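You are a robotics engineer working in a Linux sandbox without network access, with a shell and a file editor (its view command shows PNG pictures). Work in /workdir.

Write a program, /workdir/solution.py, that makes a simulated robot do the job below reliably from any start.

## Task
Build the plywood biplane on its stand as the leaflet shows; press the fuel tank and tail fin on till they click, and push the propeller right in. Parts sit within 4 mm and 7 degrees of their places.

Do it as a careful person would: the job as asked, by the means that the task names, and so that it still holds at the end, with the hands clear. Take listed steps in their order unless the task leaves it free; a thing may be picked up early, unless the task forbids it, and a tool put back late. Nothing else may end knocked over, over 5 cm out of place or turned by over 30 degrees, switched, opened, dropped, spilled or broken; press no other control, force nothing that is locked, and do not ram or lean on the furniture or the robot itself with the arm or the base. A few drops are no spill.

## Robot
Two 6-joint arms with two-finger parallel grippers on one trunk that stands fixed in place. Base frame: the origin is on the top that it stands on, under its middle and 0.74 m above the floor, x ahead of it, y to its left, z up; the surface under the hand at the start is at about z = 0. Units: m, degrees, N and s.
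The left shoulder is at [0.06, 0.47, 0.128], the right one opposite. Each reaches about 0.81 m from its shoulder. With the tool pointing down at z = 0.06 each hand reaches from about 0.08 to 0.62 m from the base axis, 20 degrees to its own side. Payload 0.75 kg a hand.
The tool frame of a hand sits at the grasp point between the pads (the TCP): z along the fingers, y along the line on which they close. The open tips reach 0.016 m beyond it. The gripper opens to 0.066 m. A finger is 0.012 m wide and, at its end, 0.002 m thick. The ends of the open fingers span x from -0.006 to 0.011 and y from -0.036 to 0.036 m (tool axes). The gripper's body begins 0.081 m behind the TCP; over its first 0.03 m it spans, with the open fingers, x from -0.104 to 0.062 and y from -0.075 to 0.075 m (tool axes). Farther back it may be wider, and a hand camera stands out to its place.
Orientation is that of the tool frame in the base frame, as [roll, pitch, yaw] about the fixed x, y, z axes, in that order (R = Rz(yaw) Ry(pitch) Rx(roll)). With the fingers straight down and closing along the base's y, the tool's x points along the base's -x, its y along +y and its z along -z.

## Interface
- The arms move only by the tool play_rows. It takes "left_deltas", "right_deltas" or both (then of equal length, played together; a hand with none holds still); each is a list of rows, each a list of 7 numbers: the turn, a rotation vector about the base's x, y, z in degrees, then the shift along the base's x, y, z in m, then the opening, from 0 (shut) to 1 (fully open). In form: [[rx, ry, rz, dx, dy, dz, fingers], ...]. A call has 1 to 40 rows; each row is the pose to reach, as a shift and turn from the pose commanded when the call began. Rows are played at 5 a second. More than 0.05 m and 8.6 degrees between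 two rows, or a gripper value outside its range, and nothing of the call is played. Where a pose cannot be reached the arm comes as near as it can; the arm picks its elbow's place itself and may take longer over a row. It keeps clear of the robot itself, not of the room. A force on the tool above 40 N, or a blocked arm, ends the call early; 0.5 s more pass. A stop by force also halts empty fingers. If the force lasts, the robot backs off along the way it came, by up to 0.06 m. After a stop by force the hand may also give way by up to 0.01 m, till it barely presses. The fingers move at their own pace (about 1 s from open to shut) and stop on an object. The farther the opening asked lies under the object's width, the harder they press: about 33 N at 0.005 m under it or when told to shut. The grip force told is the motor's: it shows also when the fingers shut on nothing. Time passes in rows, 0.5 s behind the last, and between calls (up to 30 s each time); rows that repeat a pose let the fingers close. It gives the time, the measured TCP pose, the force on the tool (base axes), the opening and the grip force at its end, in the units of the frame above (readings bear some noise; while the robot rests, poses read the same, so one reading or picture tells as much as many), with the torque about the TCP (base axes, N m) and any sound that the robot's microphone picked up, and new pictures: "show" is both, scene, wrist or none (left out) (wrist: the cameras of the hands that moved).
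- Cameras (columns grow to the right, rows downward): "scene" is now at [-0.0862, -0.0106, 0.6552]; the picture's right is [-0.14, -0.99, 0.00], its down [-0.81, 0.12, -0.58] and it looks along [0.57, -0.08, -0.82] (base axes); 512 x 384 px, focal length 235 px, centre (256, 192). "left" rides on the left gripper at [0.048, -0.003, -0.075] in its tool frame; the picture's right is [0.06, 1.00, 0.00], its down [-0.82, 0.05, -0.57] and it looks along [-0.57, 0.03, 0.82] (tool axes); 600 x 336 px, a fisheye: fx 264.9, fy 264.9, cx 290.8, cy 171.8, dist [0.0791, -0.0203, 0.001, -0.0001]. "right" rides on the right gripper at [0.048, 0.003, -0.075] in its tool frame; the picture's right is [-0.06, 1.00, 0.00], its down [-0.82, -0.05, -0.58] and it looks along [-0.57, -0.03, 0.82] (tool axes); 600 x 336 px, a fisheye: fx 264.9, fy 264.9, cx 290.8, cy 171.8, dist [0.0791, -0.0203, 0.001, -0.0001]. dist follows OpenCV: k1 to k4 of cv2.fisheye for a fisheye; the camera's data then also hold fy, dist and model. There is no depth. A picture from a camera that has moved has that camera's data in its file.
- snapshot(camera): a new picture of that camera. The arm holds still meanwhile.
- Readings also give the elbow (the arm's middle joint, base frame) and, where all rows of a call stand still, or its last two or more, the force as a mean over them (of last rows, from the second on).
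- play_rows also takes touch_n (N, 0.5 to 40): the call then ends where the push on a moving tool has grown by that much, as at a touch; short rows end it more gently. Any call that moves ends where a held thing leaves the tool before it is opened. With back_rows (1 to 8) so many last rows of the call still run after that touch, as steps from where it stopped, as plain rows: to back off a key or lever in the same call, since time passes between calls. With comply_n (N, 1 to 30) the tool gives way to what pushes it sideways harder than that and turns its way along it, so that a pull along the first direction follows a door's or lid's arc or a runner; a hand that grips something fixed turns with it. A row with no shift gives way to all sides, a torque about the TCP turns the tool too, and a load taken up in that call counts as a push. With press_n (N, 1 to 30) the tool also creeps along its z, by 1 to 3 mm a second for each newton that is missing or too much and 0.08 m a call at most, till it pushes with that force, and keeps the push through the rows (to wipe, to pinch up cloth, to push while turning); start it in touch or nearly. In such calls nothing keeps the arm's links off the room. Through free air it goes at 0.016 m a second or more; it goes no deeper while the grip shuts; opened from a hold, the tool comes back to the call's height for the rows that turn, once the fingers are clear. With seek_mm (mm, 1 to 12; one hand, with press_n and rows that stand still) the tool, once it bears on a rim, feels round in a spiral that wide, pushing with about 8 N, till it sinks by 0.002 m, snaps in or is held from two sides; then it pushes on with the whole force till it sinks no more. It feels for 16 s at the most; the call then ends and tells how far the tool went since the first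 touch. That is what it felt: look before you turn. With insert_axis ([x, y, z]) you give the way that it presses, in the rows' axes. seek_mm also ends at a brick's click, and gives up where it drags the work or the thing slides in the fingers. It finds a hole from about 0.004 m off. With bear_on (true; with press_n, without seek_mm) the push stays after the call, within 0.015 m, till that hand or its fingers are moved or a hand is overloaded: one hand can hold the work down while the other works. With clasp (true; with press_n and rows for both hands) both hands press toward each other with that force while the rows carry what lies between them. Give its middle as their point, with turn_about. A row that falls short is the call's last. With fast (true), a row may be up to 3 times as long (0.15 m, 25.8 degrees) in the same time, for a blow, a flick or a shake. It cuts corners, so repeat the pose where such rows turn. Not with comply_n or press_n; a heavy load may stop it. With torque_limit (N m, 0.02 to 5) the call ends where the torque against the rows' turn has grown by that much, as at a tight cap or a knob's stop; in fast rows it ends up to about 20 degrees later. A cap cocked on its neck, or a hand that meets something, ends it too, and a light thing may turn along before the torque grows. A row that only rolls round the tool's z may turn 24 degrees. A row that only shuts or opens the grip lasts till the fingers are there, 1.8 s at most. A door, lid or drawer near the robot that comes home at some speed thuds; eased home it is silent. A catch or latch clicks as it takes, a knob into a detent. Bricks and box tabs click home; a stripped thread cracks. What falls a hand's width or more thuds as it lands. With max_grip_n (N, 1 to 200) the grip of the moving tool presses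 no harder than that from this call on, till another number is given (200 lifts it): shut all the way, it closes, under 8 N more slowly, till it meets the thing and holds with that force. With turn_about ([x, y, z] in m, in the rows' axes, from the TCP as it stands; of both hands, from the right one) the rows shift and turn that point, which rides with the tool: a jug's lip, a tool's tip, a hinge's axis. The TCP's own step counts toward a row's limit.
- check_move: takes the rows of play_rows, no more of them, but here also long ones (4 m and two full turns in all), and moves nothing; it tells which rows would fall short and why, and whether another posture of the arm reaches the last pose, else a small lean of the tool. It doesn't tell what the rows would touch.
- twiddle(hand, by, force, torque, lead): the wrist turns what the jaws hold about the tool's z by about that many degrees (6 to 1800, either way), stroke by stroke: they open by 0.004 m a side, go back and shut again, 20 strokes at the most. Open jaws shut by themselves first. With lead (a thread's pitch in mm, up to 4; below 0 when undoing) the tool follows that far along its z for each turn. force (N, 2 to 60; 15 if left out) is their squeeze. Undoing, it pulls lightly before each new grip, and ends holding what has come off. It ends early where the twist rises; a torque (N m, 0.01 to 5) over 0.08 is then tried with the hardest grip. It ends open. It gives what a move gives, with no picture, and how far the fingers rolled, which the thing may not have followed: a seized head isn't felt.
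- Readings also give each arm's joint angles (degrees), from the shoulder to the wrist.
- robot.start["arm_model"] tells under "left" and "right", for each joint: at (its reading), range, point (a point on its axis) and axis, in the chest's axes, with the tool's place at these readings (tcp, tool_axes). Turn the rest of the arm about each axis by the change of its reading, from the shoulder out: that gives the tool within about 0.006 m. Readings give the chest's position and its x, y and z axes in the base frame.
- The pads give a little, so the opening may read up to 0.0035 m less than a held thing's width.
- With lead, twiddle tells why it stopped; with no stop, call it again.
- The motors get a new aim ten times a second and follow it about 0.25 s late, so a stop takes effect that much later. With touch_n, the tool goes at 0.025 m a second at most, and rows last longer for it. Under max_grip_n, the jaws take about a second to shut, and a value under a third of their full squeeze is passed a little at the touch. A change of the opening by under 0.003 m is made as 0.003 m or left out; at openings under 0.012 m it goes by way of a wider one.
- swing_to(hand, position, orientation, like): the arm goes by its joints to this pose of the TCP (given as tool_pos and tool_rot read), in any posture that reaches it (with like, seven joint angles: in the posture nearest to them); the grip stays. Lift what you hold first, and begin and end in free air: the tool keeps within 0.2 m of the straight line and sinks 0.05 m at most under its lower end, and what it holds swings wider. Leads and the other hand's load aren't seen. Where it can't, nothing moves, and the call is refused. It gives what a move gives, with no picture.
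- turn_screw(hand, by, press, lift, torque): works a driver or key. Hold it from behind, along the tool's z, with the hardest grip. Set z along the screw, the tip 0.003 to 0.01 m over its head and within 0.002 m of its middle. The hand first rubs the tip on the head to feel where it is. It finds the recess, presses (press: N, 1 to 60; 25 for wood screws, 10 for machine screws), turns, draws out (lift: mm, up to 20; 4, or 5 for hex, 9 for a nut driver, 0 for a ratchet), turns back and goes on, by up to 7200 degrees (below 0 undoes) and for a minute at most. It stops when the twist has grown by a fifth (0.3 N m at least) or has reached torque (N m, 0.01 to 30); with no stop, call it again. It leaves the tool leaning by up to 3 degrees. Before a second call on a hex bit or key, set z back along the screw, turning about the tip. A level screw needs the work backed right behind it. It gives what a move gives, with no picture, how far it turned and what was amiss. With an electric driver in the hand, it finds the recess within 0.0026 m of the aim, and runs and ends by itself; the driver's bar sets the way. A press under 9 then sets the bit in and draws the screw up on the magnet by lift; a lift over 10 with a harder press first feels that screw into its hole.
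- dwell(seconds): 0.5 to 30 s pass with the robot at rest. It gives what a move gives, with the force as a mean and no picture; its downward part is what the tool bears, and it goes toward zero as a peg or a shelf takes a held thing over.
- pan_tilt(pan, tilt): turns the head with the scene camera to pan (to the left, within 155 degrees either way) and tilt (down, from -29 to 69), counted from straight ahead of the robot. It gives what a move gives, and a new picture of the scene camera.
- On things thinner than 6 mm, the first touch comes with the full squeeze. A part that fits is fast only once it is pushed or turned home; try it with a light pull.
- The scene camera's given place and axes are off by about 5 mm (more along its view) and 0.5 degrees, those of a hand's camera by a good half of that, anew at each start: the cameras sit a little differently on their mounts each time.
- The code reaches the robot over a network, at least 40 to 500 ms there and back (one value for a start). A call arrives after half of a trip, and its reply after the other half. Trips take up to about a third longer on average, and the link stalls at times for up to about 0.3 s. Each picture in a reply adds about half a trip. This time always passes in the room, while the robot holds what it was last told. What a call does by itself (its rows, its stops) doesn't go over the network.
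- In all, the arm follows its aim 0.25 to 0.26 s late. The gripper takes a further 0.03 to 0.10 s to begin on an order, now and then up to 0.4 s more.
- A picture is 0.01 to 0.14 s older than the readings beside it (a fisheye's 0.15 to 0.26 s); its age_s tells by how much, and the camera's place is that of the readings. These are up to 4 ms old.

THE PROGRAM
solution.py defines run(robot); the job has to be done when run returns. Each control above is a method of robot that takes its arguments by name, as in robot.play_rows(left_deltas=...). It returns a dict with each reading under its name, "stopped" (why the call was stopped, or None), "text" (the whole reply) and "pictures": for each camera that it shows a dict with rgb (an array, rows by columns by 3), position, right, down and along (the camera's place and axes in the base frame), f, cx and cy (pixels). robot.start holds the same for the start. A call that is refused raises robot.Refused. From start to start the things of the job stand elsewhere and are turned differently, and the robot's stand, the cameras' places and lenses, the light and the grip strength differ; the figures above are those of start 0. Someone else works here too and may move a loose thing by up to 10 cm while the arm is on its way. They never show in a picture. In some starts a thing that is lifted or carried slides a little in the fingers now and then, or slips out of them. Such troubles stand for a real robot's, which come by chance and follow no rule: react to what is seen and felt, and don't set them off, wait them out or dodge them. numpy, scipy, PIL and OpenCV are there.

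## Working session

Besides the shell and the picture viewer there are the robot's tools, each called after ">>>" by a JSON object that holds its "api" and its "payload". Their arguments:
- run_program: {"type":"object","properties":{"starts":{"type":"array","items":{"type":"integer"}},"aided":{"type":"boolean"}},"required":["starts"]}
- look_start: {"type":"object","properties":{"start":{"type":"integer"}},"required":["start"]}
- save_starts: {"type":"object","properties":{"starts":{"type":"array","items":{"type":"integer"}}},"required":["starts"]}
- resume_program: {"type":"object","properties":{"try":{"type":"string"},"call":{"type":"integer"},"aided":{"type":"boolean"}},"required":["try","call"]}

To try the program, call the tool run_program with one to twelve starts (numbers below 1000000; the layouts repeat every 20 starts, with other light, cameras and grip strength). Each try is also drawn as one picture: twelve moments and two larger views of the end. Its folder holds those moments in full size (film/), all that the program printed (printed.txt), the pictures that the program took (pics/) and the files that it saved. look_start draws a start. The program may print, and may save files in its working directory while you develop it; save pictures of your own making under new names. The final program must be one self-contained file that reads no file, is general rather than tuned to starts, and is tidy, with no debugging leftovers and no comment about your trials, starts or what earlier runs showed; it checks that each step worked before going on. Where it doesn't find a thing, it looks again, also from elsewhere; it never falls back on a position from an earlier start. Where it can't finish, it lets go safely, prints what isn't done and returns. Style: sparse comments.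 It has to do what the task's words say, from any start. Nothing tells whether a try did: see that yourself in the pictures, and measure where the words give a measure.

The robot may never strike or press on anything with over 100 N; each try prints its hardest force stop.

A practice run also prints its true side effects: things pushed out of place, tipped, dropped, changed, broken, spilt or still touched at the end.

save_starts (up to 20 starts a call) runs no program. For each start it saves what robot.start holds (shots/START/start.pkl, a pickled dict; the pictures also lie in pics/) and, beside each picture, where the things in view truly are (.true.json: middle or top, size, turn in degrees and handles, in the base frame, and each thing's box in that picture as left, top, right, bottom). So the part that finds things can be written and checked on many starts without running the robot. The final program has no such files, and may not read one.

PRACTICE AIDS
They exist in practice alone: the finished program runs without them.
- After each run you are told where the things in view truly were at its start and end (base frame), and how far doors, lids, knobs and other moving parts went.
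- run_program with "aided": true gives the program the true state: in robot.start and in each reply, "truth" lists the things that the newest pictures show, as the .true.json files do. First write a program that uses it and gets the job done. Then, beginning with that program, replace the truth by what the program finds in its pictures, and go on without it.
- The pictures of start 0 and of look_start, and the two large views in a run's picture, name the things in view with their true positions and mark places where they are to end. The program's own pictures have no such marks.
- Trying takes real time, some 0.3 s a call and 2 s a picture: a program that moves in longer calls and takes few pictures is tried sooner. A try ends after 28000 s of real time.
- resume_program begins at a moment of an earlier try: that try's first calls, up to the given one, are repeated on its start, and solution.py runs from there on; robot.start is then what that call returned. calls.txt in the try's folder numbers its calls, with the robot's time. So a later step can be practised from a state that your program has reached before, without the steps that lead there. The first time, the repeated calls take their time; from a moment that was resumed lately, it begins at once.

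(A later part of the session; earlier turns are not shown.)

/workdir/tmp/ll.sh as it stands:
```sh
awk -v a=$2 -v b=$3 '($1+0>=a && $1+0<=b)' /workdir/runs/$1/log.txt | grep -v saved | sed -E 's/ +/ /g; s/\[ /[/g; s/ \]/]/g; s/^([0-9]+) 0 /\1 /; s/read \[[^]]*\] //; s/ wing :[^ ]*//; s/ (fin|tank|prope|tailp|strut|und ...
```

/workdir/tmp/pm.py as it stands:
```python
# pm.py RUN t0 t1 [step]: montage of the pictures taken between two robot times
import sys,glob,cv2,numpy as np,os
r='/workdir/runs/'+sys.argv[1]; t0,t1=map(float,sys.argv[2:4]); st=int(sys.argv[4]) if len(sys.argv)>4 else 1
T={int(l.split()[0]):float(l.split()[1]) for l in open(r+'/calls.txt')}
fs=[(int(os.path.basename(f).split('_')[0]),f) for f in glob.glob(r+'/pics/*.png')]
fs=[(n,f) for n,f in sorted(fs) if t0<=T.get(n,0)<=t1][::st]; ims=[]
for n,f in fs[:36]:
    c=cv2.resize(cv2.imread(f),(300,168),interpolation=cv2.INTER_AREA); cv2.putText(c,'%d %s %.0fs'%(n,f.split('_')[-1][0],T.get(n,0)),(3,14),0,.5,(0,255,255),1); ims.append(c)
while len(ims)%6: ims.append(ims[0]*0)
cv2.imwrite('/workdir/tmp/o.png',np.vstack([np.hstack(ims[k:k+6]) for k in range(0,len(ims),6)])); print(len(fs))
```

>>> {"api": "run_program", "payload": {"starts": [181,182,184,185,186,187,188,190,191,193,196,198]}}

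```text
start 181: the program ran to its end; ended at 1014 s after 431 calls; force stops 0; side effects: none; picture: runs/038_start181/film.png
truly, at the start (base frame, m): biplane stand middle [0.328, 0.07, 0.041], turned -101.0 degrees; undercarriage middle [0.294, -0.165, 0.04], turned -83.0 degrees; lower wing middle [0.33, 0.356, 0.028], turned -94.0 degrees; fuselage middle [0.167, -0.164, 0.035], turned -166.0 degrees; wing strut middle [0.307, -0.246, 0.036], turned -83.0 degrees; wing strut middle [0.312, -0.284, 0.036], turned -83.0 degrees; upper wing middle [0.403, 0.35, 0.028], turned -94.0 degrees; tailplane middle [0.265, 0.433, 0.028], turned -94.0 degrees; propeller middle [0.333, -0.318, 0.043], turned 7.0 degrees; fuel tank middle [0.194, 0.308, 0.007], turned 14.0 degrees; tail fin middle [0.17, 0.223, 0.006], turned -116.0 degrees; fuselage parts board middle [0.351, -0.224, 0.025], turned -83.0 degrees; wing parts board middle [0.335, 0.355, 0.013], turned -94.0 degrees; biplane leaflet middle [0.602, 0.048, 0.133], turned -93.0 degrees
truly, at the end (base frame, m): biplane stand middle [0.325, 0.067, 0.041], turned -100.0 degrees; undercarriage middle [0.3, 0.071, 0.043], turned -100.0 degrees; lower wing middle [0.3, 0.071, 0.063], turned -101.0 degrees; fuselage middle [0.328, 0.066, 0.101], turned -101.0 degrees; wing strut middle [0.285, -0.005, 0.092], turned -101.0 degrees; wing strut middle [0.314, 0.148, 0.092], turned -100.0 degrees; upper wing middle [0.3, 0.071, 0.121], turned -101.0 degrees; tailplane middle [0.395, 0.053, 0.095], turned -100.0 degrees; propeller middle [0.251, 0.08, 0.086], turned -102.0 degrees; fuel tank middle [0.3, 0.071, 0.131], turned 79.0 degrees; tail fin middle [0.397, 0.053, 0.12], turned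 -101.0 degrees; wing parts board middle [0.335, 0.355, 0.013], turned -94.0 degrees; fuselage parts board middle [0.349, -0.225, 0.025], turned -83.0 degrees; biplane leaflet middle [0.602, 0.048, 0.133], turned -93.0 degrees
done 10

start 182: the program ran to its end; ended at 960 s after 415 calls; force stops 8, the hardest at 51 N; side effects: none; picture: runs/038_start182/film.png
truly, at the start (base frame, m): biplane stand middle [0.299, 0.051, 0.041], turned 159.0 degrees; undercarriage middle [0.118, -0.034, 0.036], turned -122.0 degrees; lower wing middle [0.281, 0.391, 0.028], turned -93.0 degrees; fuselage middle [0.322, -0.239, 0.051], turned -178.0 degrees; wing strut middle [0.225, -0.273, 0.036], turned -88.0 degrees; wing strut middle [0.226, -0.311, 0.036], turned -88.0 degrees; upper wing middle [0.354, 0.388, 0.028], turned -93.0 degrees; tailplane middle [0.213, 0.467, 0.028], turned -93.0 degrees; propeller middle [0.243, -0.347, 0.043], turned 2.0 degrees; fuel tank middle [0.168, 0.298, 0.015], turned -94.0 degrees; tail fin middle [0.166, 0.157, 0.006], turned 32.0 degrees; fuselage parts board middle [0.27, -0.255, 0.025], turned -88.0 degrees; biplane leaflet middle [0.524, 0.098, 0.133], turned -93.0 degrees; wing parts board middle [0.286, 0.391, 0.013], turned -93.0 degrees
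truly, at the end (base frame, m): biplane stand middle [0.298, 0.052, 0.041], turned 159.0 degrees; undercarriage middle [0.308, 0.076, 0.043], turned 159.0 degrees; lower wing middle [0.308, 0.076, 0.063], turned -22.0 degrees; fuselage middle [0.297, 0.049, 0.101], turned 159.0 degrees; wing strut middle [0.235, 0.104, 0.092], turned -22.0 degrees; wing strut middle [0.38, 0.048, 0.092], turned -22.0 degrees; upper wing middle [0.308, 0.076, 0.121], turned -22.0 degrees; tailplane middle [0.227, 0.457, 0.024], turned -110.0 degrees; propeller middle [0.243, -0.347, 0.043], turned 2.0 degrees; fuel tank middle [0.308, 0.076, 0.131], turned -22.0 degrees; tail fin middle [0.166, 0.157, 0.006], turned 32.0 degrees; wing parts board middle [0.278, 0.399, 0.013], turned -89.0 degrees; fuselage parts board middle [0.271, -0.256, 0.025], turned -88.0 degrees; biplane leaflet middle [0.524, 0.098, 0.133], turned -93.0 degrees
self.fit, thing)
    ~~~~~~~~~~~~^^^^^^^^^^^^^^^^^
  File "/workdir/src/i_job.py", line 554, in persist
    raise Trouble('giving up on the %s' % thing.name)
a_kin.Trouble: giving up on the tailplane

done 7

start 184: the program ran to its end; ended at 1052 s after 479 calls; force stops 0; side effects: none; picture: runs/038_start184/film.png
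truly, at the start (base frame, m): biplane stand middle [0.248, -0.054, 0.041], turned -91.0 degrees; undercarriage middle [0.252, -0.292, 0.04], turned -86.0 degrees; lower wing middle [0.291, 0.18, 0.028], turned -86.0 degrees; fuselage middle [0.251, -0.171, 0.035], turned -72.0 degrees; wing strut middle [0.26, -0.374, 0.036], turned -86.0 degrees; wing strut middle [0.262, -0.412, 0.036], turned -86.0 degrees; upper wing middle [0.364, 0.185, 0.028], turned -86.0 degrees; tailplane middle [0.216, 0.248, 0.028], turned -86.0 degrees; propeller middle [0.281, -0.447, 0.043], turned 4.0 degrees; fuel tank middle [0.222, 0.154, 0.023], turned 4.0 degrees; tail fin middle [0.127, 0.126, 0.006], turned -52.0 degrees; wing parts board middle [0.296, 0.18, 0.013], turned -86.0 degrees; fuselage parts board middle [0.304, -0.355, 0.025], turned -86.0 degrees; biplane leaflet middle [0.568, -0.005, 0.133], turned -89.0 degrees
truly, at the end (base frame, m): biplane stand middle [0.248, -0.055, 0.041], turned -91.0 degrees; undercarriage middle [0.222, -0.055, 0.043], turned -90.0 degrees; lower wing middle [0.222, -0.055, 0.063], turned -89.0 degrees; fuselage middle [0.251, -0.055, 0.101], turned -91.0 degrees; wing strut middle [0.224, -0.133, 0.092], turned -89.0 degrees; wing strut middle [0.22, 0.023, 0.092], turned -89.0 degrees; upper wing middle [0.222, -0.055, 0.121], turned -89.0 degrees; tailplane middle [0.319, -0.056, 0.095], turned -90.0 degrees; propeller middle [0.172, -0.054, 0.086], turned -91.0 degrees; fuel tank middle [0.222, -0.055, 0.131], turned -91.0 degrees; tail fin middle [0.32, -0.056, 0.12], turned -91.0 degrees; fuselage parts board middle [0.304, -0.355, 0.025], turned -86.0 degrees; wing parts board middle [0.296, 0.18, 0.013], turned -86.0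 degrees; biplane leaflet middle [0.568, -0.005, 0.133], turned -89.0 degrees
done 10

start 185: the program ran to its end; ended at 1134 s after 507 calls; force stops 0; side effects: none; picture: runs/038_start185/film.png
truly, at the start (base frame, m): biplane stand middle [0.318, -0.022, 0.041], turned 159.0 degrees; undercarriage middle [0.301, -0.227, 0.04], turned -95.0 degrees; lower wing middle [0.341, 0.3, 0.028], turned -91.0 degrees; fuselage middle [0.396, -0.286, 0.051], turned 175.0 degrees; wing strut middle [0.296, -0.309, 0.036], turned -95.0 degrees; wing strut middle [0.292, -0.346, 0.036], turned -95.0 degrees; upper wing middle [0.414, 0.298, 0.028], turned -91.0 degrees; tailplane middle [0.272, 0.374, 0.028], turned -91.0 degrees; propeller middle [0.305, -0.384, 0.043], turned -5.0 degrees; fuel tank middle [0.274, 0.211, 0.023], turned -106.0 degrees; tail fin middle [0.363, 0.132, 0.006], turned -140.0 degrees; fuselage parts board middle [0.343, -0.297, 0.025], turned -95.0 degrees; wing parts board middle [0.346, 0.3, 0.013], turned -91.0 degrees; biplane leaflet middle [0.585, 0.051, 0.133], turned -86.0 degrees
truly, at the end (base frame, m): biplane stand middle [0.315, -0.026, 0.041], turned 161.0 degrees; undercarriage middle [0.323, -0.001, 0.043], turned -19.0 degrees; lower wing middle [0.324, -0.001, 0.063], turned -19.0 degrees; fuselage middle [0.314, -0.028, 0.101], turned 162.0 degrees; wing strut middle [0.25, 0.024, 0.092], turned -19.0 degrees; wing strut middle [0.397, -0.026, 0.092], turned -19.0 degrees; upper wing middle [0.324, -0.001, 0.121], turned -18.0 degrees; tailplane middle [0.292, -0.093, 0.095], turned 161.0 degrees; propeller middle [0.339, 0.046, 0.086], turned -18.0 degrees; fuel tank middle [0.323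, -0.001, 0.131], turned -18.0 degrees; tail fin middle [0.292, -0.095, 0.12], turned 162.0 degrees; fuselage parts board middle [0.34, -0.296, 0.025], turned -95.0 degrees; wing parts board middle [0.346, 0.3, 0.013], turned -91.0 degrees; biplane leaflet middle [0.585, 0.051, 0.133], turned -86.0 degrees
done 10

start 186: the program ran to its end; ended at 1112 s after 471 calls; force stops 0; side effects: none; picture: runs/038_start186/film.png
truly, at the start (base frame, m): biplane stand middle [0.301, 0.059, 0.041], turned -69.0 degrees; undercarriage middle [0.055, -0.098, 0.036], turned 94.0 degrees; lower wing middle [0.332, 0.326, 0.028], turned -94.0 degrees; fuselage middle [0.372, -0.19, 0.051], turned -164.0 degrees; wing strut middle [0.286, -0.246, 0.036], turned -74.0 degrees; wing strut middle [0.296, -0.283, 0.036], turned -74.0 degrees; upper wing middle [0.405, 0.321, 0.028], turned -94.0 degrees; tailplane middle [0.266, 0.402, 0.028], turned -94.0 degrees; propeller middle [0.321, -0.314, 0.043], turned 16.0 degrees; fuel tank middle [0.189, 0.376, 0.007], turned 151.0 degrees; tail fin middle [0.196, 0.222, 0.009], turned -152.0 degrees; wing parts board middle [0.337, 0.325, 0.013], turned -94.0 degrees; fuselage parts board middle [0.326, -0.219, 0.025], turned -74.0 degrees; biplane leaflet middle [0.598, 0.067, 0.133], turned -95.0 degrees
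truly, at the end (base frame, m): biplane stand middle [0.3, 0.054, 0.041], turned -69.0 degrees; undercarriage middle [0.275, 0.044, 0.043], turned -69.0 degrees; lower wing middle [0.275, 0.044, 0.063], turned -69.0 degrees; fuselage middle [0.302, 0.055, 0.101], turned -68.0 degrees; wing strut middle [0.303, -0.029, 0.092], turned -69.0 degrees; wing strut middle [0.247, 0.117, 0.092], turned -69.0 degrees; upper wing middle [0.275, 0.044, 0.121], turned -69.0 degrees; tailplane middle [0.366, 0.08, 0.095], turned -68.0 degrees; propeller middle [0.229, 0.026, 0.086], turned -68.0 degrees; fuel tank middle [0.275, 0.044, 0.13], turned -69.0 degrees; tail fin middle [0.367, 0.081, 0.12], turned -68.0 degrees; wing parts board middle [0.337, 0.325, 0.013], turned -94.0 degrees; fuselage parts board middle [0.325, -0.219, 0.025], turned -75.0 degrees; biplane leaflet middle [0.598, 0.067, 0.133], turned -95.0 degrees
done 10

start 187: the program ran to its end; ended at 978 s after 407 calls; force stops 0; side effects: none; picture: runs/038_start187/film.png
truly, at the start (base frame, m): biplane stand middle [0.286, 0.019, 0.041], turned -26.0 degrees; undercarriage middle [0.305, -0.179, 0.04], turned -93.0 degrees; lower wing middle [0.333, 0.362, 0.028], turned -85.0 degrees; fuselage middle [0.402, -0.235, 0.051], turned 177.0 degrees; wing strut middle [0.303, -0.261, 0.036], turned -93.0 degrees; wing strut middle [0.3, -0.299, 0.036], turned -93.0 degrees; upper wing middle [0.406, 0.369, 0.028], turned -85.0 degrees; tailplane middle [0.256, 0.427, 0.028], turned -85.0 degrees; propeller middle [0.314, -0.336, 0.043], turned -3.0 degrees; fuel tank middle [0.191, 0.33, 0.007], turned 93.0 degrees; tail fin middle [0.155, 0.189, 0.006], turned 44.0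 degrees; fuselage parts board middle [0.349, -0.248, 0.025], turned -93.0 degrees; wing parts board middle [0.338, 0.363, 0.013], turned -85.0 degrees; biplane leaflet middle [0.596, 0.088, 0.133], turned -92.0 degrees
truly, at the end (base frame, m): biplane stand middle [0.286, 0.018, 0.041], turned -26.0 degrees; undercarriage middle [0.274, -0.006, 0.043], turned -26.0 degrees; lower wing middle [0.274, -0.006, 0.063], turned -25.0 degrees; fuselage middle [0.287, 0.02, 0.101], turned -25.0 degrees; wing strut middle [0.345, -0.039, 0.092], turned -25.0 degrees; wing strut middle [0.204, 0.028, 0.092], turned -25.0 degrees; upper wing middle [0.274, -0.005, 0.121], turned -25.0 degrees; tailplane middle [0.316, 0.082, 0.095], turned -25.0 degrees; propeller middle [0.253, -0.051, 0.086], turned -24.0 degrees; fuel tank middle [0.274, -0.006, 0.131], turned -25.0 degrees; tail fin middle [0.316, 0.084, 0.12], turned -26.0 degrees; wing parts board middle [0.338, 0.363, 0.013], turned -85.0 degrees; fuselage parts board middle [0.348, -0.249, 0.025], turned -93.0 degrees; biplane leaflet middle [0.596, 0.088, 0.133], turned -92.0 degrees
done 10

start 188: the program ran to its end; ended at 1121 s after 496 calls; force stops 0; side effects: none; picture: runs/038_start188/film.png
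truly, at the start (base frame, m): biplane stand middle [0.333, -0.012, 0.041], turned -83.0 degrees; undercarriage middle [0.125, -0.224, 0.036], turned -71.0 degrees; lower wing middle [0.318, 0.303, 0.028], turned -94.0 degrees; fuselage middle [0.16, -0.117, 0.035], turned 93.0 degrees; wing strut middle [0.279, -0.296, 0.036], turned -87.0 degrees; wing strut middle [0.281, -0.334, 0.036], turned -87.0 degrees; upper wing middle [0.391, 0.297, 0.028], turned -94.0 degrees; tailplane middle [0.253, 0.38, 0.028], turned -94.0 degrees; propeller middle [0.3, -0.37, 0.043], turned 3.0 degrees; fuel tank middle [0.277, 0.158, 0.01], turned 87.0 degrees; tail fin middle [0.158, 0.111, 0.006], turned 142.0 degrees; fuselage parts board middle [0.324, -0.278, 0.025], turned -87.0 degrees; wing parts board middle [0.323, 0.302, 0.013], turned -94.0 degrees; biplane leaflet middle [0.584, -0.013, 0.133], turned -80.0 degrees
truly, at the end (base frame, m): biplane stand middle [0.333, -0.013, 0.041], turned -83.0 degrees; undercarriage middle [0.307, -0.017, 0.043], turned -83.0 degrees; lower wing middle [0.307, -0.017, 0.063], turned -83.0 degrees; fuselage middle [0.336, -0.013, 0.101], turned -83.0 degrees; wing strut middle [0.317, -0.094, 0.092], turned -83.0 degrees; wing strut middle [0.298, 0.061, 0.092], turned -83.0 degrees; upper wing middle [0.308, -0.017, 0.121], turned -83.0 degrees; tailplane middle [0.404, -0.005, 0.095], turned -83.0 degrees; propeller middle [0.258, -0.023, 0.086], turned -84.0 degrees; fuel tank middle [0.307, -0.017, 0.131], turned 98.0 degrees; tail fin middle [0.405, -0.005, 0.12], turned -82.0 degrees; wing parts board middle [0.323, 0.302, 0.013], turned -94.0 degrees; fuselage parts board middle [0.324, -0.278, 0.025], turned -87.0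 degrees; biplane leaflet middle [0.584, -0.013, 0.133], turned -80.0 degrees
done 10

start 190: the program ran to its end; ended at 1005 s after 422 calls; force stops 0; side effects: none; picture: runs/038_start190/film.png
truly, at the start (base frame, m): biplane stand middle [0.301, -0.08, 0.041], turned -122.0 degrees; undercarriage middle [0.302, -0.284, 0.04], turned -91.0 degrees; lower wing middle [0.327, 0.207, 0.028], turned -95.0 degrees; fuselage middle [0.358, -0.539, 0.035], turned -101.0 degrees; wing strut middle [0.302, -0.366, 0.036], turned -91.0 degrees; wing strut middle [0.301, -0.404, 0.036], turned -91.0 degrees; upper wing middle [0.399, 0.201, 0.028], turned -95.0 degrees; tailplane middle [0.262, 0.285, 0.028], turned -95.0 degrees; propeller middle [0.317, -0.441, 0.043], turned -1.0 degrees; fuel tank middle [0.161, 0.301, 0.007], turned 143.0 degrees; tail fin middle [0.177, 0.168, 0.006], turned 131.0 degrees; wing parts board middle [0.332, 0.207, 0.013], turned -95.0 degrees; biplane leaflet middle [0.576, -0.013, 0.133], turned -89.0 degrees; fuselage parts board middle [0.348, -0.351, 0.025], turned -91.0 degrees
truly, at the end (base frame, m): biplane stand middle [0.3, -0.081, 0.041], turned -121.0 degrees; undercarriage middle [0.278, -0.068, 0.043], turned 59.0 degrees; lower wing middle [0.278, -0.068, 0.063], turned -119.0 degrees; fuselage middle [0.303, -0.082, 0.101], turned -120.0 degrees; wing strut middle [0.24, -0.136, 0.092], turned 61.0 degrees; wing strut middle [0.316, 0.0, 0.092], turned -119.0 degrees; upper wing middle [0.278, -0.068, 0.121], turned -119.0 degrees; tailplane middle [0.362, -0.117, 0.095], turned -120.0 degrees; propeller middle [0.235, -0.043, 0.086], turned -119.0 degrees; fuel tank middle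 [0.278, -0.068, 0.131], turned -121.0 degrees; tail fin middle [0.363, -0.117, 0.12], turned -121.0 degrees; fuselage parts board middle [0.348, -0.351, 0.025], turned -91.0 degrees; wing parts board middle [0.332, 0.207, 0.013], turned -95.0 degrees; biplane leaflet middle [0.576, -0.013, 0.133], turned -89.0 degrees
done 10

start 191: the program ran to its end; ended at 931 s after 409 calls; force stops 0; side effects: none; picture: runs/038_start191/film.png
truly, at the start (base frame, m): biplane stand middle [0.25, -0.059, 0.041], turned 41.0 degrees; undercarriage middle [0.237, -0.274, 0.04], turned -89.0 degrees; lower wing middle [0.278, 0.279, 0.028], turned -89.0 degrees; fuselage middle [0.122, -0.28, 0.035], turned -22.0 degrees; wing strut middle [0.241, -0.356, 0.036], turned -89.0 degrees; wing strut middle [0.241, -0.394, 0.036], turned -89.0 degrees; upper wing middle [0.351, 0.28, 0.028], turned -89.0 degrees; tailplane middle [0.206, 0.35, 0.028], turned -89.0 degrees; propeller middle [0.258, -0.43, 0.043], turned 1.0 degrees; fuel tank middle [0.11, 0.3, 0.007], turned -13.0 degrees; tail fin middle [0.133, 0.154, 0.006], turned -50.0 degrees; fuselage parts board middle [0.286, -0.339, 0.025], turned -89.0 degrees; biplane leaflet middle [0.52, -0.042, 0.133], turned -86.0 degrees; wing parts board middle [0.283, 0.279, 0.013], turned -89.0 degrees
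truly, at the end (base frame, m): biplane stand middle [0.248, -0.06, 0.041], turned 40.0 degrees; undercarriage middle [0.265, -0.08, 0.043], turned 40.0 degrees; lower wing middle [0.265, -0.08, 0.063], turned 40.0 degrees; fuselage middle [0.247, -0.058, 0.101], turned 39.0 degrees; wing strut middle [0.325, -0.029, 0.092], turned 40.0 degrees; wing strut middle [0.206, -0.13, 0.092], turned -140.0 degrees; upper wing middle [0.265, -0.08, 0.121], turned 40.0 degrees; tailplane middle [0.204, -0.004, 0.095], turned 39.0 degrees; propeller middle [0.296, -0.118, 0.086], turned 40.0 degrees; fuel tank middle [0.265, -0.08, 0.131], turned -141.0 degrees; tail fin middle [0.203, -0.003, 0.12], turned 40.0 degrees; fuselage parts board middle [0.286, -0.339, 0.025], turned -89.0 degrees; wing parts board middle [0.283, 0.279, 0.013], turned -89.0 degrees; biplane leaflet middle [0.52, -0.042, 0.133], turned -86.0 degrees
done 10

start 193: the program ran to its end; ended at 980 s after 459 calls; force stops 0; side effects: none; picture: runs/038_start193/film.png
truly, at the start (base frame, m): biplane stand middle [0.297, -0.028, 0.041], turned 56.0 degrees; undercarriage middle [0.091, -0.233, 0.036], turned -2.0 degrees; lower wing middle [0.275, 0.258, 0.028], turned -84.0 degrees; fuselage middle [0.295, -0.169, 0.035], turned 88.0 degrees; wing strut middle [0.258, -0.365, 0.036], turned -85.0 degrees; wing strut middle [0.262, -0.403, 0.036], turned -85.0 degrees; upper wing middle [0.347, 0.266, 0.028], turned -84.0 degrees; tailplane middle [0.197, 0.323, 0.028], turned -84.0 degrees; propeller middle [0.281, -0.438, 0.043], turned 5.0 degrees; fuel tank middle [0.131, 0.131, 0.007], turned -84.0 degrees; tail fin middle [0.276, 0.114, 0.006], turned 35.0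 degrees; biplane leaflet middle [0.562, -0.054, 0.133], turned -92.0 degrees; fuselage parts board middle [0.303, -0.345, 0.025], turned -85.0 degrees; wing parts board middle [0.28, 0.259, 0.013], turned -84.0 degrees
truly, at the end (base frame, m): biplane stand middle [0.296, -0.029, 0.041], turned 55.0 degrees; undercarriage middle [0.317, -0.044, 0.043], turned 55.0 degrees; lower wing middle [0.317, -0.044, 0.063], turned -125.0 degrees; fuselage middle [0.294, -0.027, 0.101], turned 53.0 degrees; wing strut middle [0.362, 0.019, 0.092], turned -126.0 degrees; wing strut middle [0.272, -0.108, 0.092], turned -126.0 degrees; upper wing middle [0.317, -0.044, 0.121], turned -125.0 degrees; tailplane middle [0.239, 0.014, 0.095], turned 53.0 degrees; propeller middle [0.356, -0.074, 0.086], turned 54.0 degrees; fuel tank middle [0.317, -0.044, 0.131], turned -127.0 degrees; tail fin middle [0.238, 0.014, 0.12], turned 54.0 degrees; fuselage parts board middle [0.302, -0.345, 0.025], turned -85.0 degrees; wing parts board middle [0.28, 0.266, 0.013], turned -84.0 degrees; biplane leaflet middle [0.562, -0.054, 0.133], turned -92.0 degrees
done 10

start 196: the program ran to its end; ended at 1264 s after 515 calls; force stops 0; side effects: none; picture: runs/038_start196/film.png
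truly, at the start (base frame, m): biplane stand middle [0.324, 0.061, 0.041], turned -117.0 degrees; undercarriage middle [0.277, -0.122, 0.04], turned -94.0 degrees; lower wing middle [0.297, 0.391, 0.028], turned -79.0 degrees; fuselage middle [0.373, -0.179, 0.051], turned 176.0 degrees; wing strut middle [0.273, -0.204, 0.036], turned -94.0 degrees; wing strut middle [0.271, -0.242, 0.036], turned -94.0 degrees; upper wing middle [0.369, 0.405, 0.028], turned -79.0 degrees; tailplane middle [0.214, 0.448, 0.028], turned -79.0 degrees; propeller middle [0.284, -0.279, 0.043], turned -4.0 degrees; fuel tank middle [0.232, 0.356, 0.023], turned 11.0 degrees; tail fin middle [0.283, 0.232, 0.006], turned -81.0 degrees; fuselage parts board middle [0.32, -0.191, 0.025], turned -94.0 degrees; wing parts board middle [0.302, 0.392, 0.013], turned -79.0 degrees; biplane leaflet middle [0.602, 0.09, 0.133], turned -88.0 degrees
truly, at the end (base frame, m): biplane stand middle [0.322, 0.061, 0.041], turned -116.0 degrees; undercarriage middle [0.299, 0.073, 0.043], turned -116.0 degrees; lower wing middle [0.299, 0.073, 0.063], turned -115.0 degrees; fuselage middle [0.324, 0.061, 0.101], turned -116.0 degrees; wing strut middle [0.265, 0.003, 0.092], turned 65.0 degrees; wing strut middle [0.332, 0.144, 0.092], turned 65.0 degrees; upper wing middle [0.298, 0.073, 0.121], turned -116.0 degrees; tailplane middle [0.386, 0.03, 0.095], turned -116.0 degrees; propeller middle [0.254, 0.095, 0.086], turned -118.0 degrees; fuel tank middle [0.298, 0.073, 0.131], turned 63.0 degrees; tail fin middle [0.387, 0.03, 0.12], turned -116.0 degrees; wing parts board middle [0.302, 0.392, 0.013], turned -79.0 degrees; fuselage parts board middle [0.319, -0.19, 0.025], turned -93.0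 degrees; biplane leaflet middle [0.602, 0.09, 0.133], turned -88.0 degrees
done 10

start 198: the program ran to its end; ended at 1085 s after 522 calls; force stops 0; side effects: none; picture: runs/038_start198/film.png
truly, at the start (base frame, m): biplane stand middle [0.297, 0.077, 0.041], turned -100.0 degrees; undercarriage middle [0.362, -0.335, 0.036], turned 172.0 degrees; lower wing middle [0.334, 0.433, 0.028], turned -79.0 degrees; fuselage middle [0.446, 0.169, 0.035], turned 3.0 degrees; wing strut middle [0.304, -0.181, 0.036], turned -92.0 degrees; wing strut middle [0.303, -0.219, 0.036], turned -92.0 degrees; upper wing middle [0.406, 0.447, 0.028], turned -79.0 degrees; tailplane middle [0.251, 0.49, 0.028], turned -79.0 degrees; propeller middle [0.317, -0.256, 0.043], turned -2.0 degrees; fuel tank middle [0.292, 0.261, 0.007], turned 53.0 degrees; tail fin middle [0.253, 0.191, 0.006], turned -174.0 degrees; fuselage parts board middle [0.351, -0.167, 0.025], turned -92.0 degrees; wing parts board middle [0.339, 0.434, 0.013], turned -79.0 degrees; biplane leaflet middle [0.604, 0.146, 0.133], turned -93.0 degrees
truly, at the end (base frame, m): biplane stand middle [0.295, 0.074, 0.041], turned -100.0 degrees; undercarriage middle [0.269, 0.078, 0.043], turned -100.0 degrees; lower wing middle [0.269, 0.078, 0.063], turned -99.0 degrees; fuselage middle [0.297, 0.073, 0.101], turned -99.0 degrees; wing strut middle [0.257, 0.001, 0.092], turned -99.0 degrees; wing strut middle [0.281, 0.155, 0.092], turned -99.0 degrees; upper wing middle [0.269, 0.078, 0.121], turned -99.0 degrees; tailplane middle [0.365, 0.063, 0.095], turned -98.0 degrees; propeller middle [0.22, 0.085, 0.086], turned -97.0 degrees; fuel tank middle [0.269, 0.078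, 0.131], turned 82.0 degrees; tail fin middle [0.367, 0.063, 0.12], turned -99.0 degrees; wing parts board middle [0.339, 0.434, 0.013], turned -79.0 degrees; fuselage parts board middle [0.35, -0.168, 0.025], turned -92.0 degrees; biplane leaflet middle [0.604, 0.146, 0.133], turned -93.0 degrees
done 10
```

```bash
cd /workdir; for r in runs/038_*; do echo "== $r"; grep -E 'TROUBLE| > |!!' $r/log.txt | grep -v 'heard.*\(snap\|click\)' | awk '$1>45' | cut -c1-130; done
```

```text
== runs/038_start181
351 0  > press fin (12, 19, 26)
397 0  > withdraw propeller 
== runs/038_start182
296 672   !! play_rows stopped in row 6 (left hand): the held thing left the tool; the commanded pose is now the measured one
296 672  TROUBLE a move ended early: stopped in row 6 (left hand): the held thing left the tool; the commanded pose is now the mea
296 672  > recover tailplane
297 674  > search tailplane
313 713  TROUBLE the fingers did not close on the tailplane
313 713  > recover tailplane
315 718  > search tailplane
328 756   !! play_rows stops so far: 1, the hardest at 48 N | stopped in row 6 (left hand): the force on the tool passed its limit
328 756  TROUBLE a move ended early: stopped in row 6 (left hand): the force on the tool passed its limit at 48 N (the readings ar
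328 756  > recover tailplane
341 787   !! play_rows stops so far: 2, the hardest at 50 N | stopped in row 6 (left hand): the force on the tool passed its limit
341 787  TROUBLE a move ended early: stopped in row 6 (left hand): the force on the tool passed its limit at 50 N (the readings ar
341 787  > recover tailplane
353 814   !! play_rows stops so far: 3, the hardest at 50 N | stopped in row 7 (left hand): the force on the tool passed its limit
353 814  TROUBLE a move ended early: stopped in row 7 (left hand): the force on the tool passed its limit at 47 N (the readings ar
353 814  > recover tailplane
365 844   !! play_rows stops so far: 4, the hardest at 51 N | stopped in row 5 (left hand): the force on the tool passed its limit
365 844  TROUBLE a move ended early: stopped in row 5 (left hand): the force on the tool passed its limit at 51 N (the readings ar
365 844  > recover tailplane
377 870   !! play_rows stops so far: 5, the hardest at 51 N | stopped in row 7 (left hand): the force on the tool passed its limit
377 870  TROUBLE a move ended early: stopped in row 7 (left hand): the force on the tool passed its limit at 48 N (the readings ar
377 870  > recover tailplane
389 899   !! play_rows stops so far: 6, the hardest at 51 N | stopped in row 6 (left hand): the force on the tool passed its limit
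389 899  TROUBLE a move ended early: stopped in row 6 (left hand): the force on the tool passed its limit at 47 N (the readings ar
389 899  > recover tailplane
401 926   !! play_rows stops so far: 7, the hardest at 51 N | stopped in row 6 (left hand): the force on the tool passed its limit
401 926  TROUBLE a move ended early: stopped in row 6 (left hand): the force on the tool passed its limit at 48 N (the readings ar
401 926  > recover tailplane
413 953   !! play_rows stops so far: 8, the hardest at 51 N | stopped in row 6 (left hand): the force on the tool passed its limit
413 953  TROUBLE a move ended early: stopped in row 6 (left hand): the force on the tool passed its limit at 49 N (the readings ar
413 953  TROUBLE giving up on the tailplane
== runs/038_start184
168 0  > withdraw strut 
455 0  > centre_tail
== runs/038_start185
79 170   !! play_rows stopped in row 10 (left hand): the held thing left the tool; the commanded pose is now the measured one
79 170  TROUBLE a move ended early: stopped in row 10 (left hand): the held thing left the tool; the commanded pose is now the mea
79 170  > recover lower wing
80 172  > search lower wing
295 0  > withdraw tank 
460 0  > withdraw propeller 
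471 0  > withdraw propeller 
== runs/038_start186
70 0  > move_aside fin
84 0  > put_down left
302 0  > press tank (12, 19, 26)
318 0  > press tank (22, 27)
== runs/038_start187
== runs/038_start188
305 0  > withdraw tank 
== runs/038_start190
== runs/038_start191
== runs/038_start193
82 0  > move_aside fin
85 0  > drag fin
115 0  > put_down left
== runs/038_start196
342 0  > withdraw tailplane 
371 0  > move_aside fin
371 0  > put_down left
490 0  > reseat
== runs/038_start198
79 0  > move_aside fin
92 0  > put_down left
273 0  > press upper wing (6,)
286 0  TROUBLE the upper wing is not home
286 0  > recover upper wing
501 0  > centre_tail
```

View /workdir/runs/038_start182/film.png

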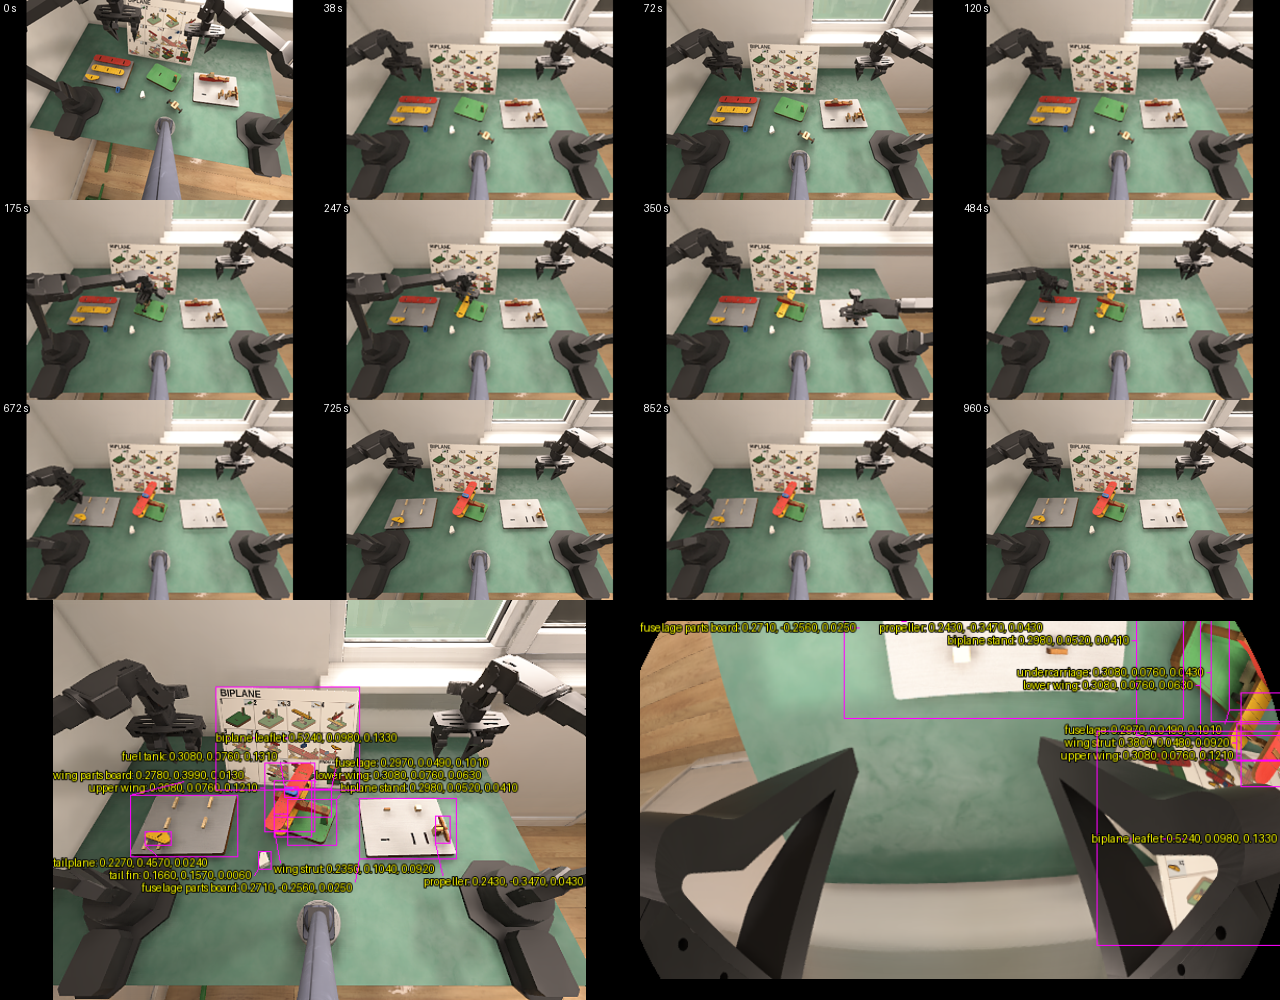

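```bash
cd /workdir; W=190 bash tmp/ll.sh runs/038_start182 288 342; sed -n 322,330p runs/038_start182/calls.txt | cut -c1-260
```

```text
322 740.1 s snapshot
323 742.3 s play_rows
324 750.6 s play_rows
325 750.9 s snapshot
326 754.0 s play_rows
327 754.3 s snapshot
328 756.5 s play_rows
329 758.2 s dwell
330 759.2 s swing_toawk: fatal: cannot open file `/workdir/runs/runs/038_start182/log.txt' for reading: No such file or directory
```

```bash
cd /workdir; W=190 bash tmp/ll.sh 038_start182 288 354; grep -m1 'stops so far' runs/038_start182/log.txt; python3 tmp/pm.py 038_start182 660 790 | tail -2
```

```text
289 look *tailp:0.92/139
293 666 took tailplane w 32.9 [0.1 0. 0.3 0.1 -0.1 -0.2]
295 look *tailp:0.94/148
295 plan tailplane 1.4 bold [('left', 34, [-0.0, 0.0, 5.0], [0.0, -0.1, -1.0])]
296 672 !! play_rows stopped in row 6 (left hand): the held thing left the tool; the commanded pose is now the measured one
296 672 TROUBLE a move ended early: stopped in row 6 (left hand): the held thing left the tool; the commanded pose is now the measured one
296 672 > recover tailplane
297 674 > search tailplane
300 681 look stand:0.94/29 fusel:0.98/69 lower:0.83/18 fusel:0.82/41 upper:0.88/43
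303 look
303 identify tailplane True [243. 450. 24.] [-0.13 0.24 0.96]
305 look stand:0.91/64 lower:0.93/34 fusel:0.89/44 *tailp:0.88/146
305 plan tailplane 3.3 [('left', 34, [0.0, 0.0, 5.0], [0.0, 0.0, -1.0])]
308 look *stand:0.00/0 *tailp:0.88/118
310 look *stand:0.00/0 *tailp:0.85/137
313 713 TROUBLE the fingers did not close on the tailplane
313 713 > recover tailplane
315 718 > search tailplane
317 725 look stand:0.93/30 fusel:0.96/68 lower:0.83/18 fusel:0.84/41 upper:0.84/43
320 look
320 identify tailplane True [224. 455. 24.] [-0.14 0.24 0.96]
322 look *tailp:0.85/118
322 plan tailplane 3.6 [('left', 34, [0.0, 0.0, 5.0], [0.0, 0.0, -1.0])]
325 look *tailp:0.91/118
327 look *tailp:0.94/139
328 756 !! play_rows stops so far: 1, the hardest at 48 N | stopped in row 6 (left hand): the force on the tool passed its limit at 48 N (the readings are from after the stop); the commanded
328 756 TROUBLE a move ended early: stopped in row 6 (left hand): the force on the tool passed its limit at 48 N (the readings are from after the stop); the commanded pose is now the measure
328 756 > recover tailplane
334 look *tailp:0.89/132
334 plan tailplane 4.2 [('left', 34, [0.0, 0.0, 5.0], [0.0, 0.0, -1.0])]
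338 look *stand:0.00/0 *tailp:0.87/117
340 look *stand:0.00/0 *tailp:0.85/139
341 787 !! play_rows stops so far: 2, the hardest at 50 N | stopped in row 6 (left hand): the force on the tool passed its limit at 50 N (the readings are from after the stop); the commanded
341 787 TROUBLE a move ended early: stopped in row 6 (left hand): the force on the tool passed its limit at 50 N (the readings are from after the stop); the commanded pose is now the measure
341 787 > recover tailplane
347 look *tailp:0.81/113
347 plan tailplane 4.6 [('left', 34, [0.0, 0.0, 5.0], [0.0, 0.0, -1.0])]
350 look *tailp:0.91/118
352 look *tailp:0.93/140
353 814 !! play_rows stops so far: 3, the hardest at 50 N | stopped in row 7 (left hand): the force on the tool passed its limit at 47 N (the readings are from after the stop); the commanded
353 814 TROUBLE a move ended early: stopped in row 7 (left hand): the force on the tool passed its limit at 47 N (the readings are from after the stop); the commanded pose is now the measure
353 814 > recover tailplane
328 756   !! play_rows stops so far: 1, the hardest at 48 N | stopped in row 6 (left hand): the force on the tool passed its limit at 48 N (the readings are from after the stop); the commanded pose is now the measured one
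16
```

View /workdir/tmp/o.png

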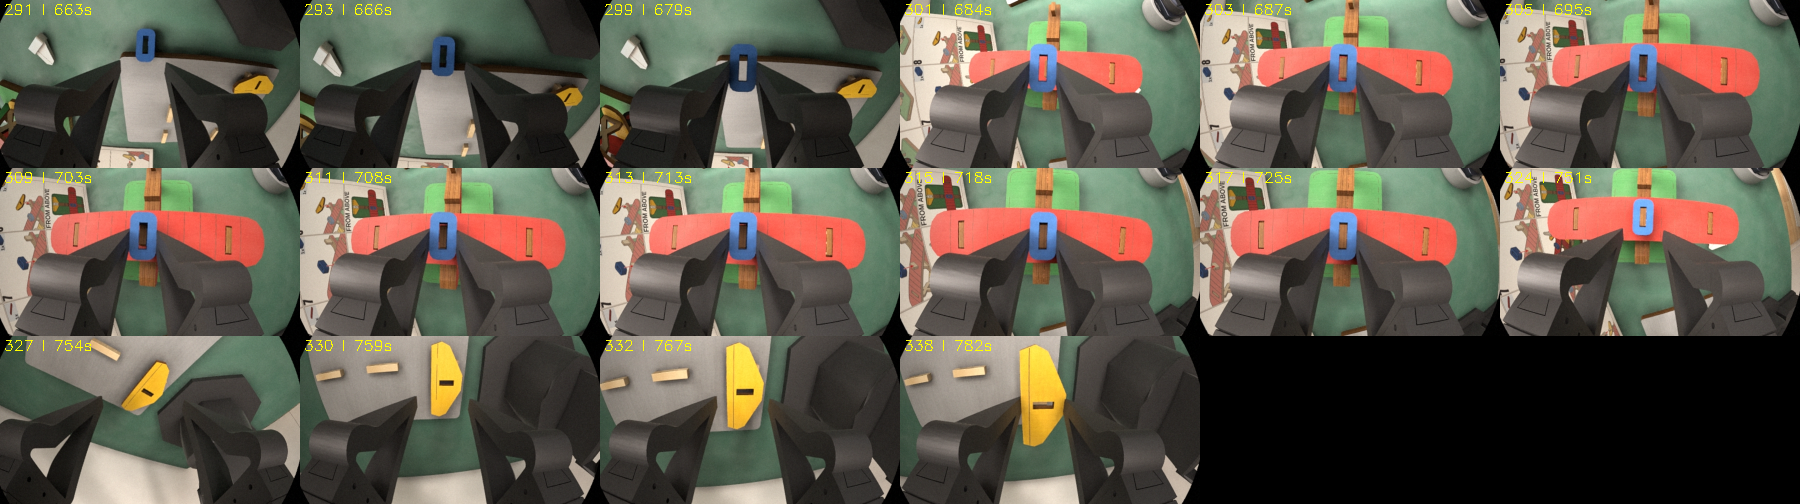

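```bash
cd /workdir; cat tmp/pm.py; cat tmp/v.py; ls runs/038_start182/ov | sed -n '100,125p' | tr '\n' ' '; python3 tmp/v.py 038_start182 303 305 308 310 325 327 c3 s0.8
```

```text
# pm.py RUN t0 t1 [step]: montage of the pictures taken between two robot times
import sys,glob,cv2,numpy as np,os
r='/workdir/runs/'+sys.argv[1]; t0,t1=map(float,sys.argv[2:4]); st=int(sys.argv[4]) if len(sys.argv)>4 else 1
T={int(l.split()[0]):float(l.split()[1]) for l in open(r+'/calls.txt')}
fs=[(int(os.path.basename(f).split('_')[0]),f) for f in glob.glob(r+'/pics/*.png')]
fs=[(n,f) for n,f in sorted(fs) if t0<=T.get(n,0)<=t1][::st]; ims=[]
for n,f in fs[:36]:
    c=cv2.resize(cv2.imread(f),(300,168),interpolation=cv2.INTER_AREA); cv2.putText(c,'%d %s %.0fs'%(n,f.split('_')[-1][0],T.get(n,0)),(3,14),0,.5,(0,255,255),1); ims.append(c)
while len(ims)%6: ims.append(ims[0]*0)
cv2.imwrite('/workdir/tmp/o.png',np.vstack([np.hstack(ims[k:k+6]) for k in range(0,len(ims),6)])); print(len(fs))
# tile overlays: v.py RUN n n n ... [cCOLS] [sSCALE]
import os,sys,cv2,numpy as np,glob; sys.path.insert(0,'/workdir/tmp')
from dev import tile
run=sorted(glob.glob('/workdir/runs/'+sys.argv[1]+'*'))[0] if not sys.argv[1].startswith('/') else sys.argv[1]; A=sys.argv[2:]
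A=[a if not a.isdigit() else str(min((int(f[:-4]) for f in os.listdir(run+'/ov')),key=lambda n:abs(n-int(a)+.1))) for a in A]
o={a[0]:a[1:] for a in A if not a[0].isdigit()}; sc=float(o.get('s',.7)); ims=[cv2.imread(f'{run}/ov/{a}.jpg') for a in A if a[0].isdigit()]
if 'z' in o: x,y,w,h=map(int,o['z'].split(',')); ims=[i[y:y+h,x:x+w] for i in ims]
tile([cv2.resize(i,None,fx=sc,fy=sc,interpolation=cv2.INTER_AREA if sc<1 else cv2.INTER_CUBIC) for i in ims],int(o.get('c',2)),'/workdir/tmp/o.png')
364.jpg 371.jpg 374.jpg 376.jpg 38.jpg 383.jpg 386.jpg 388.jpg 395.jpg 398.jpg 40.jpg 400.jpg 407.jpg 410.jpg 412.jpg 43.jpg 45.jpg 49.jpg 51.jpg 57.jpg 59.jpg 6.jpg 61.jpg 63.jpg 66.jpg 68.jpg 
```

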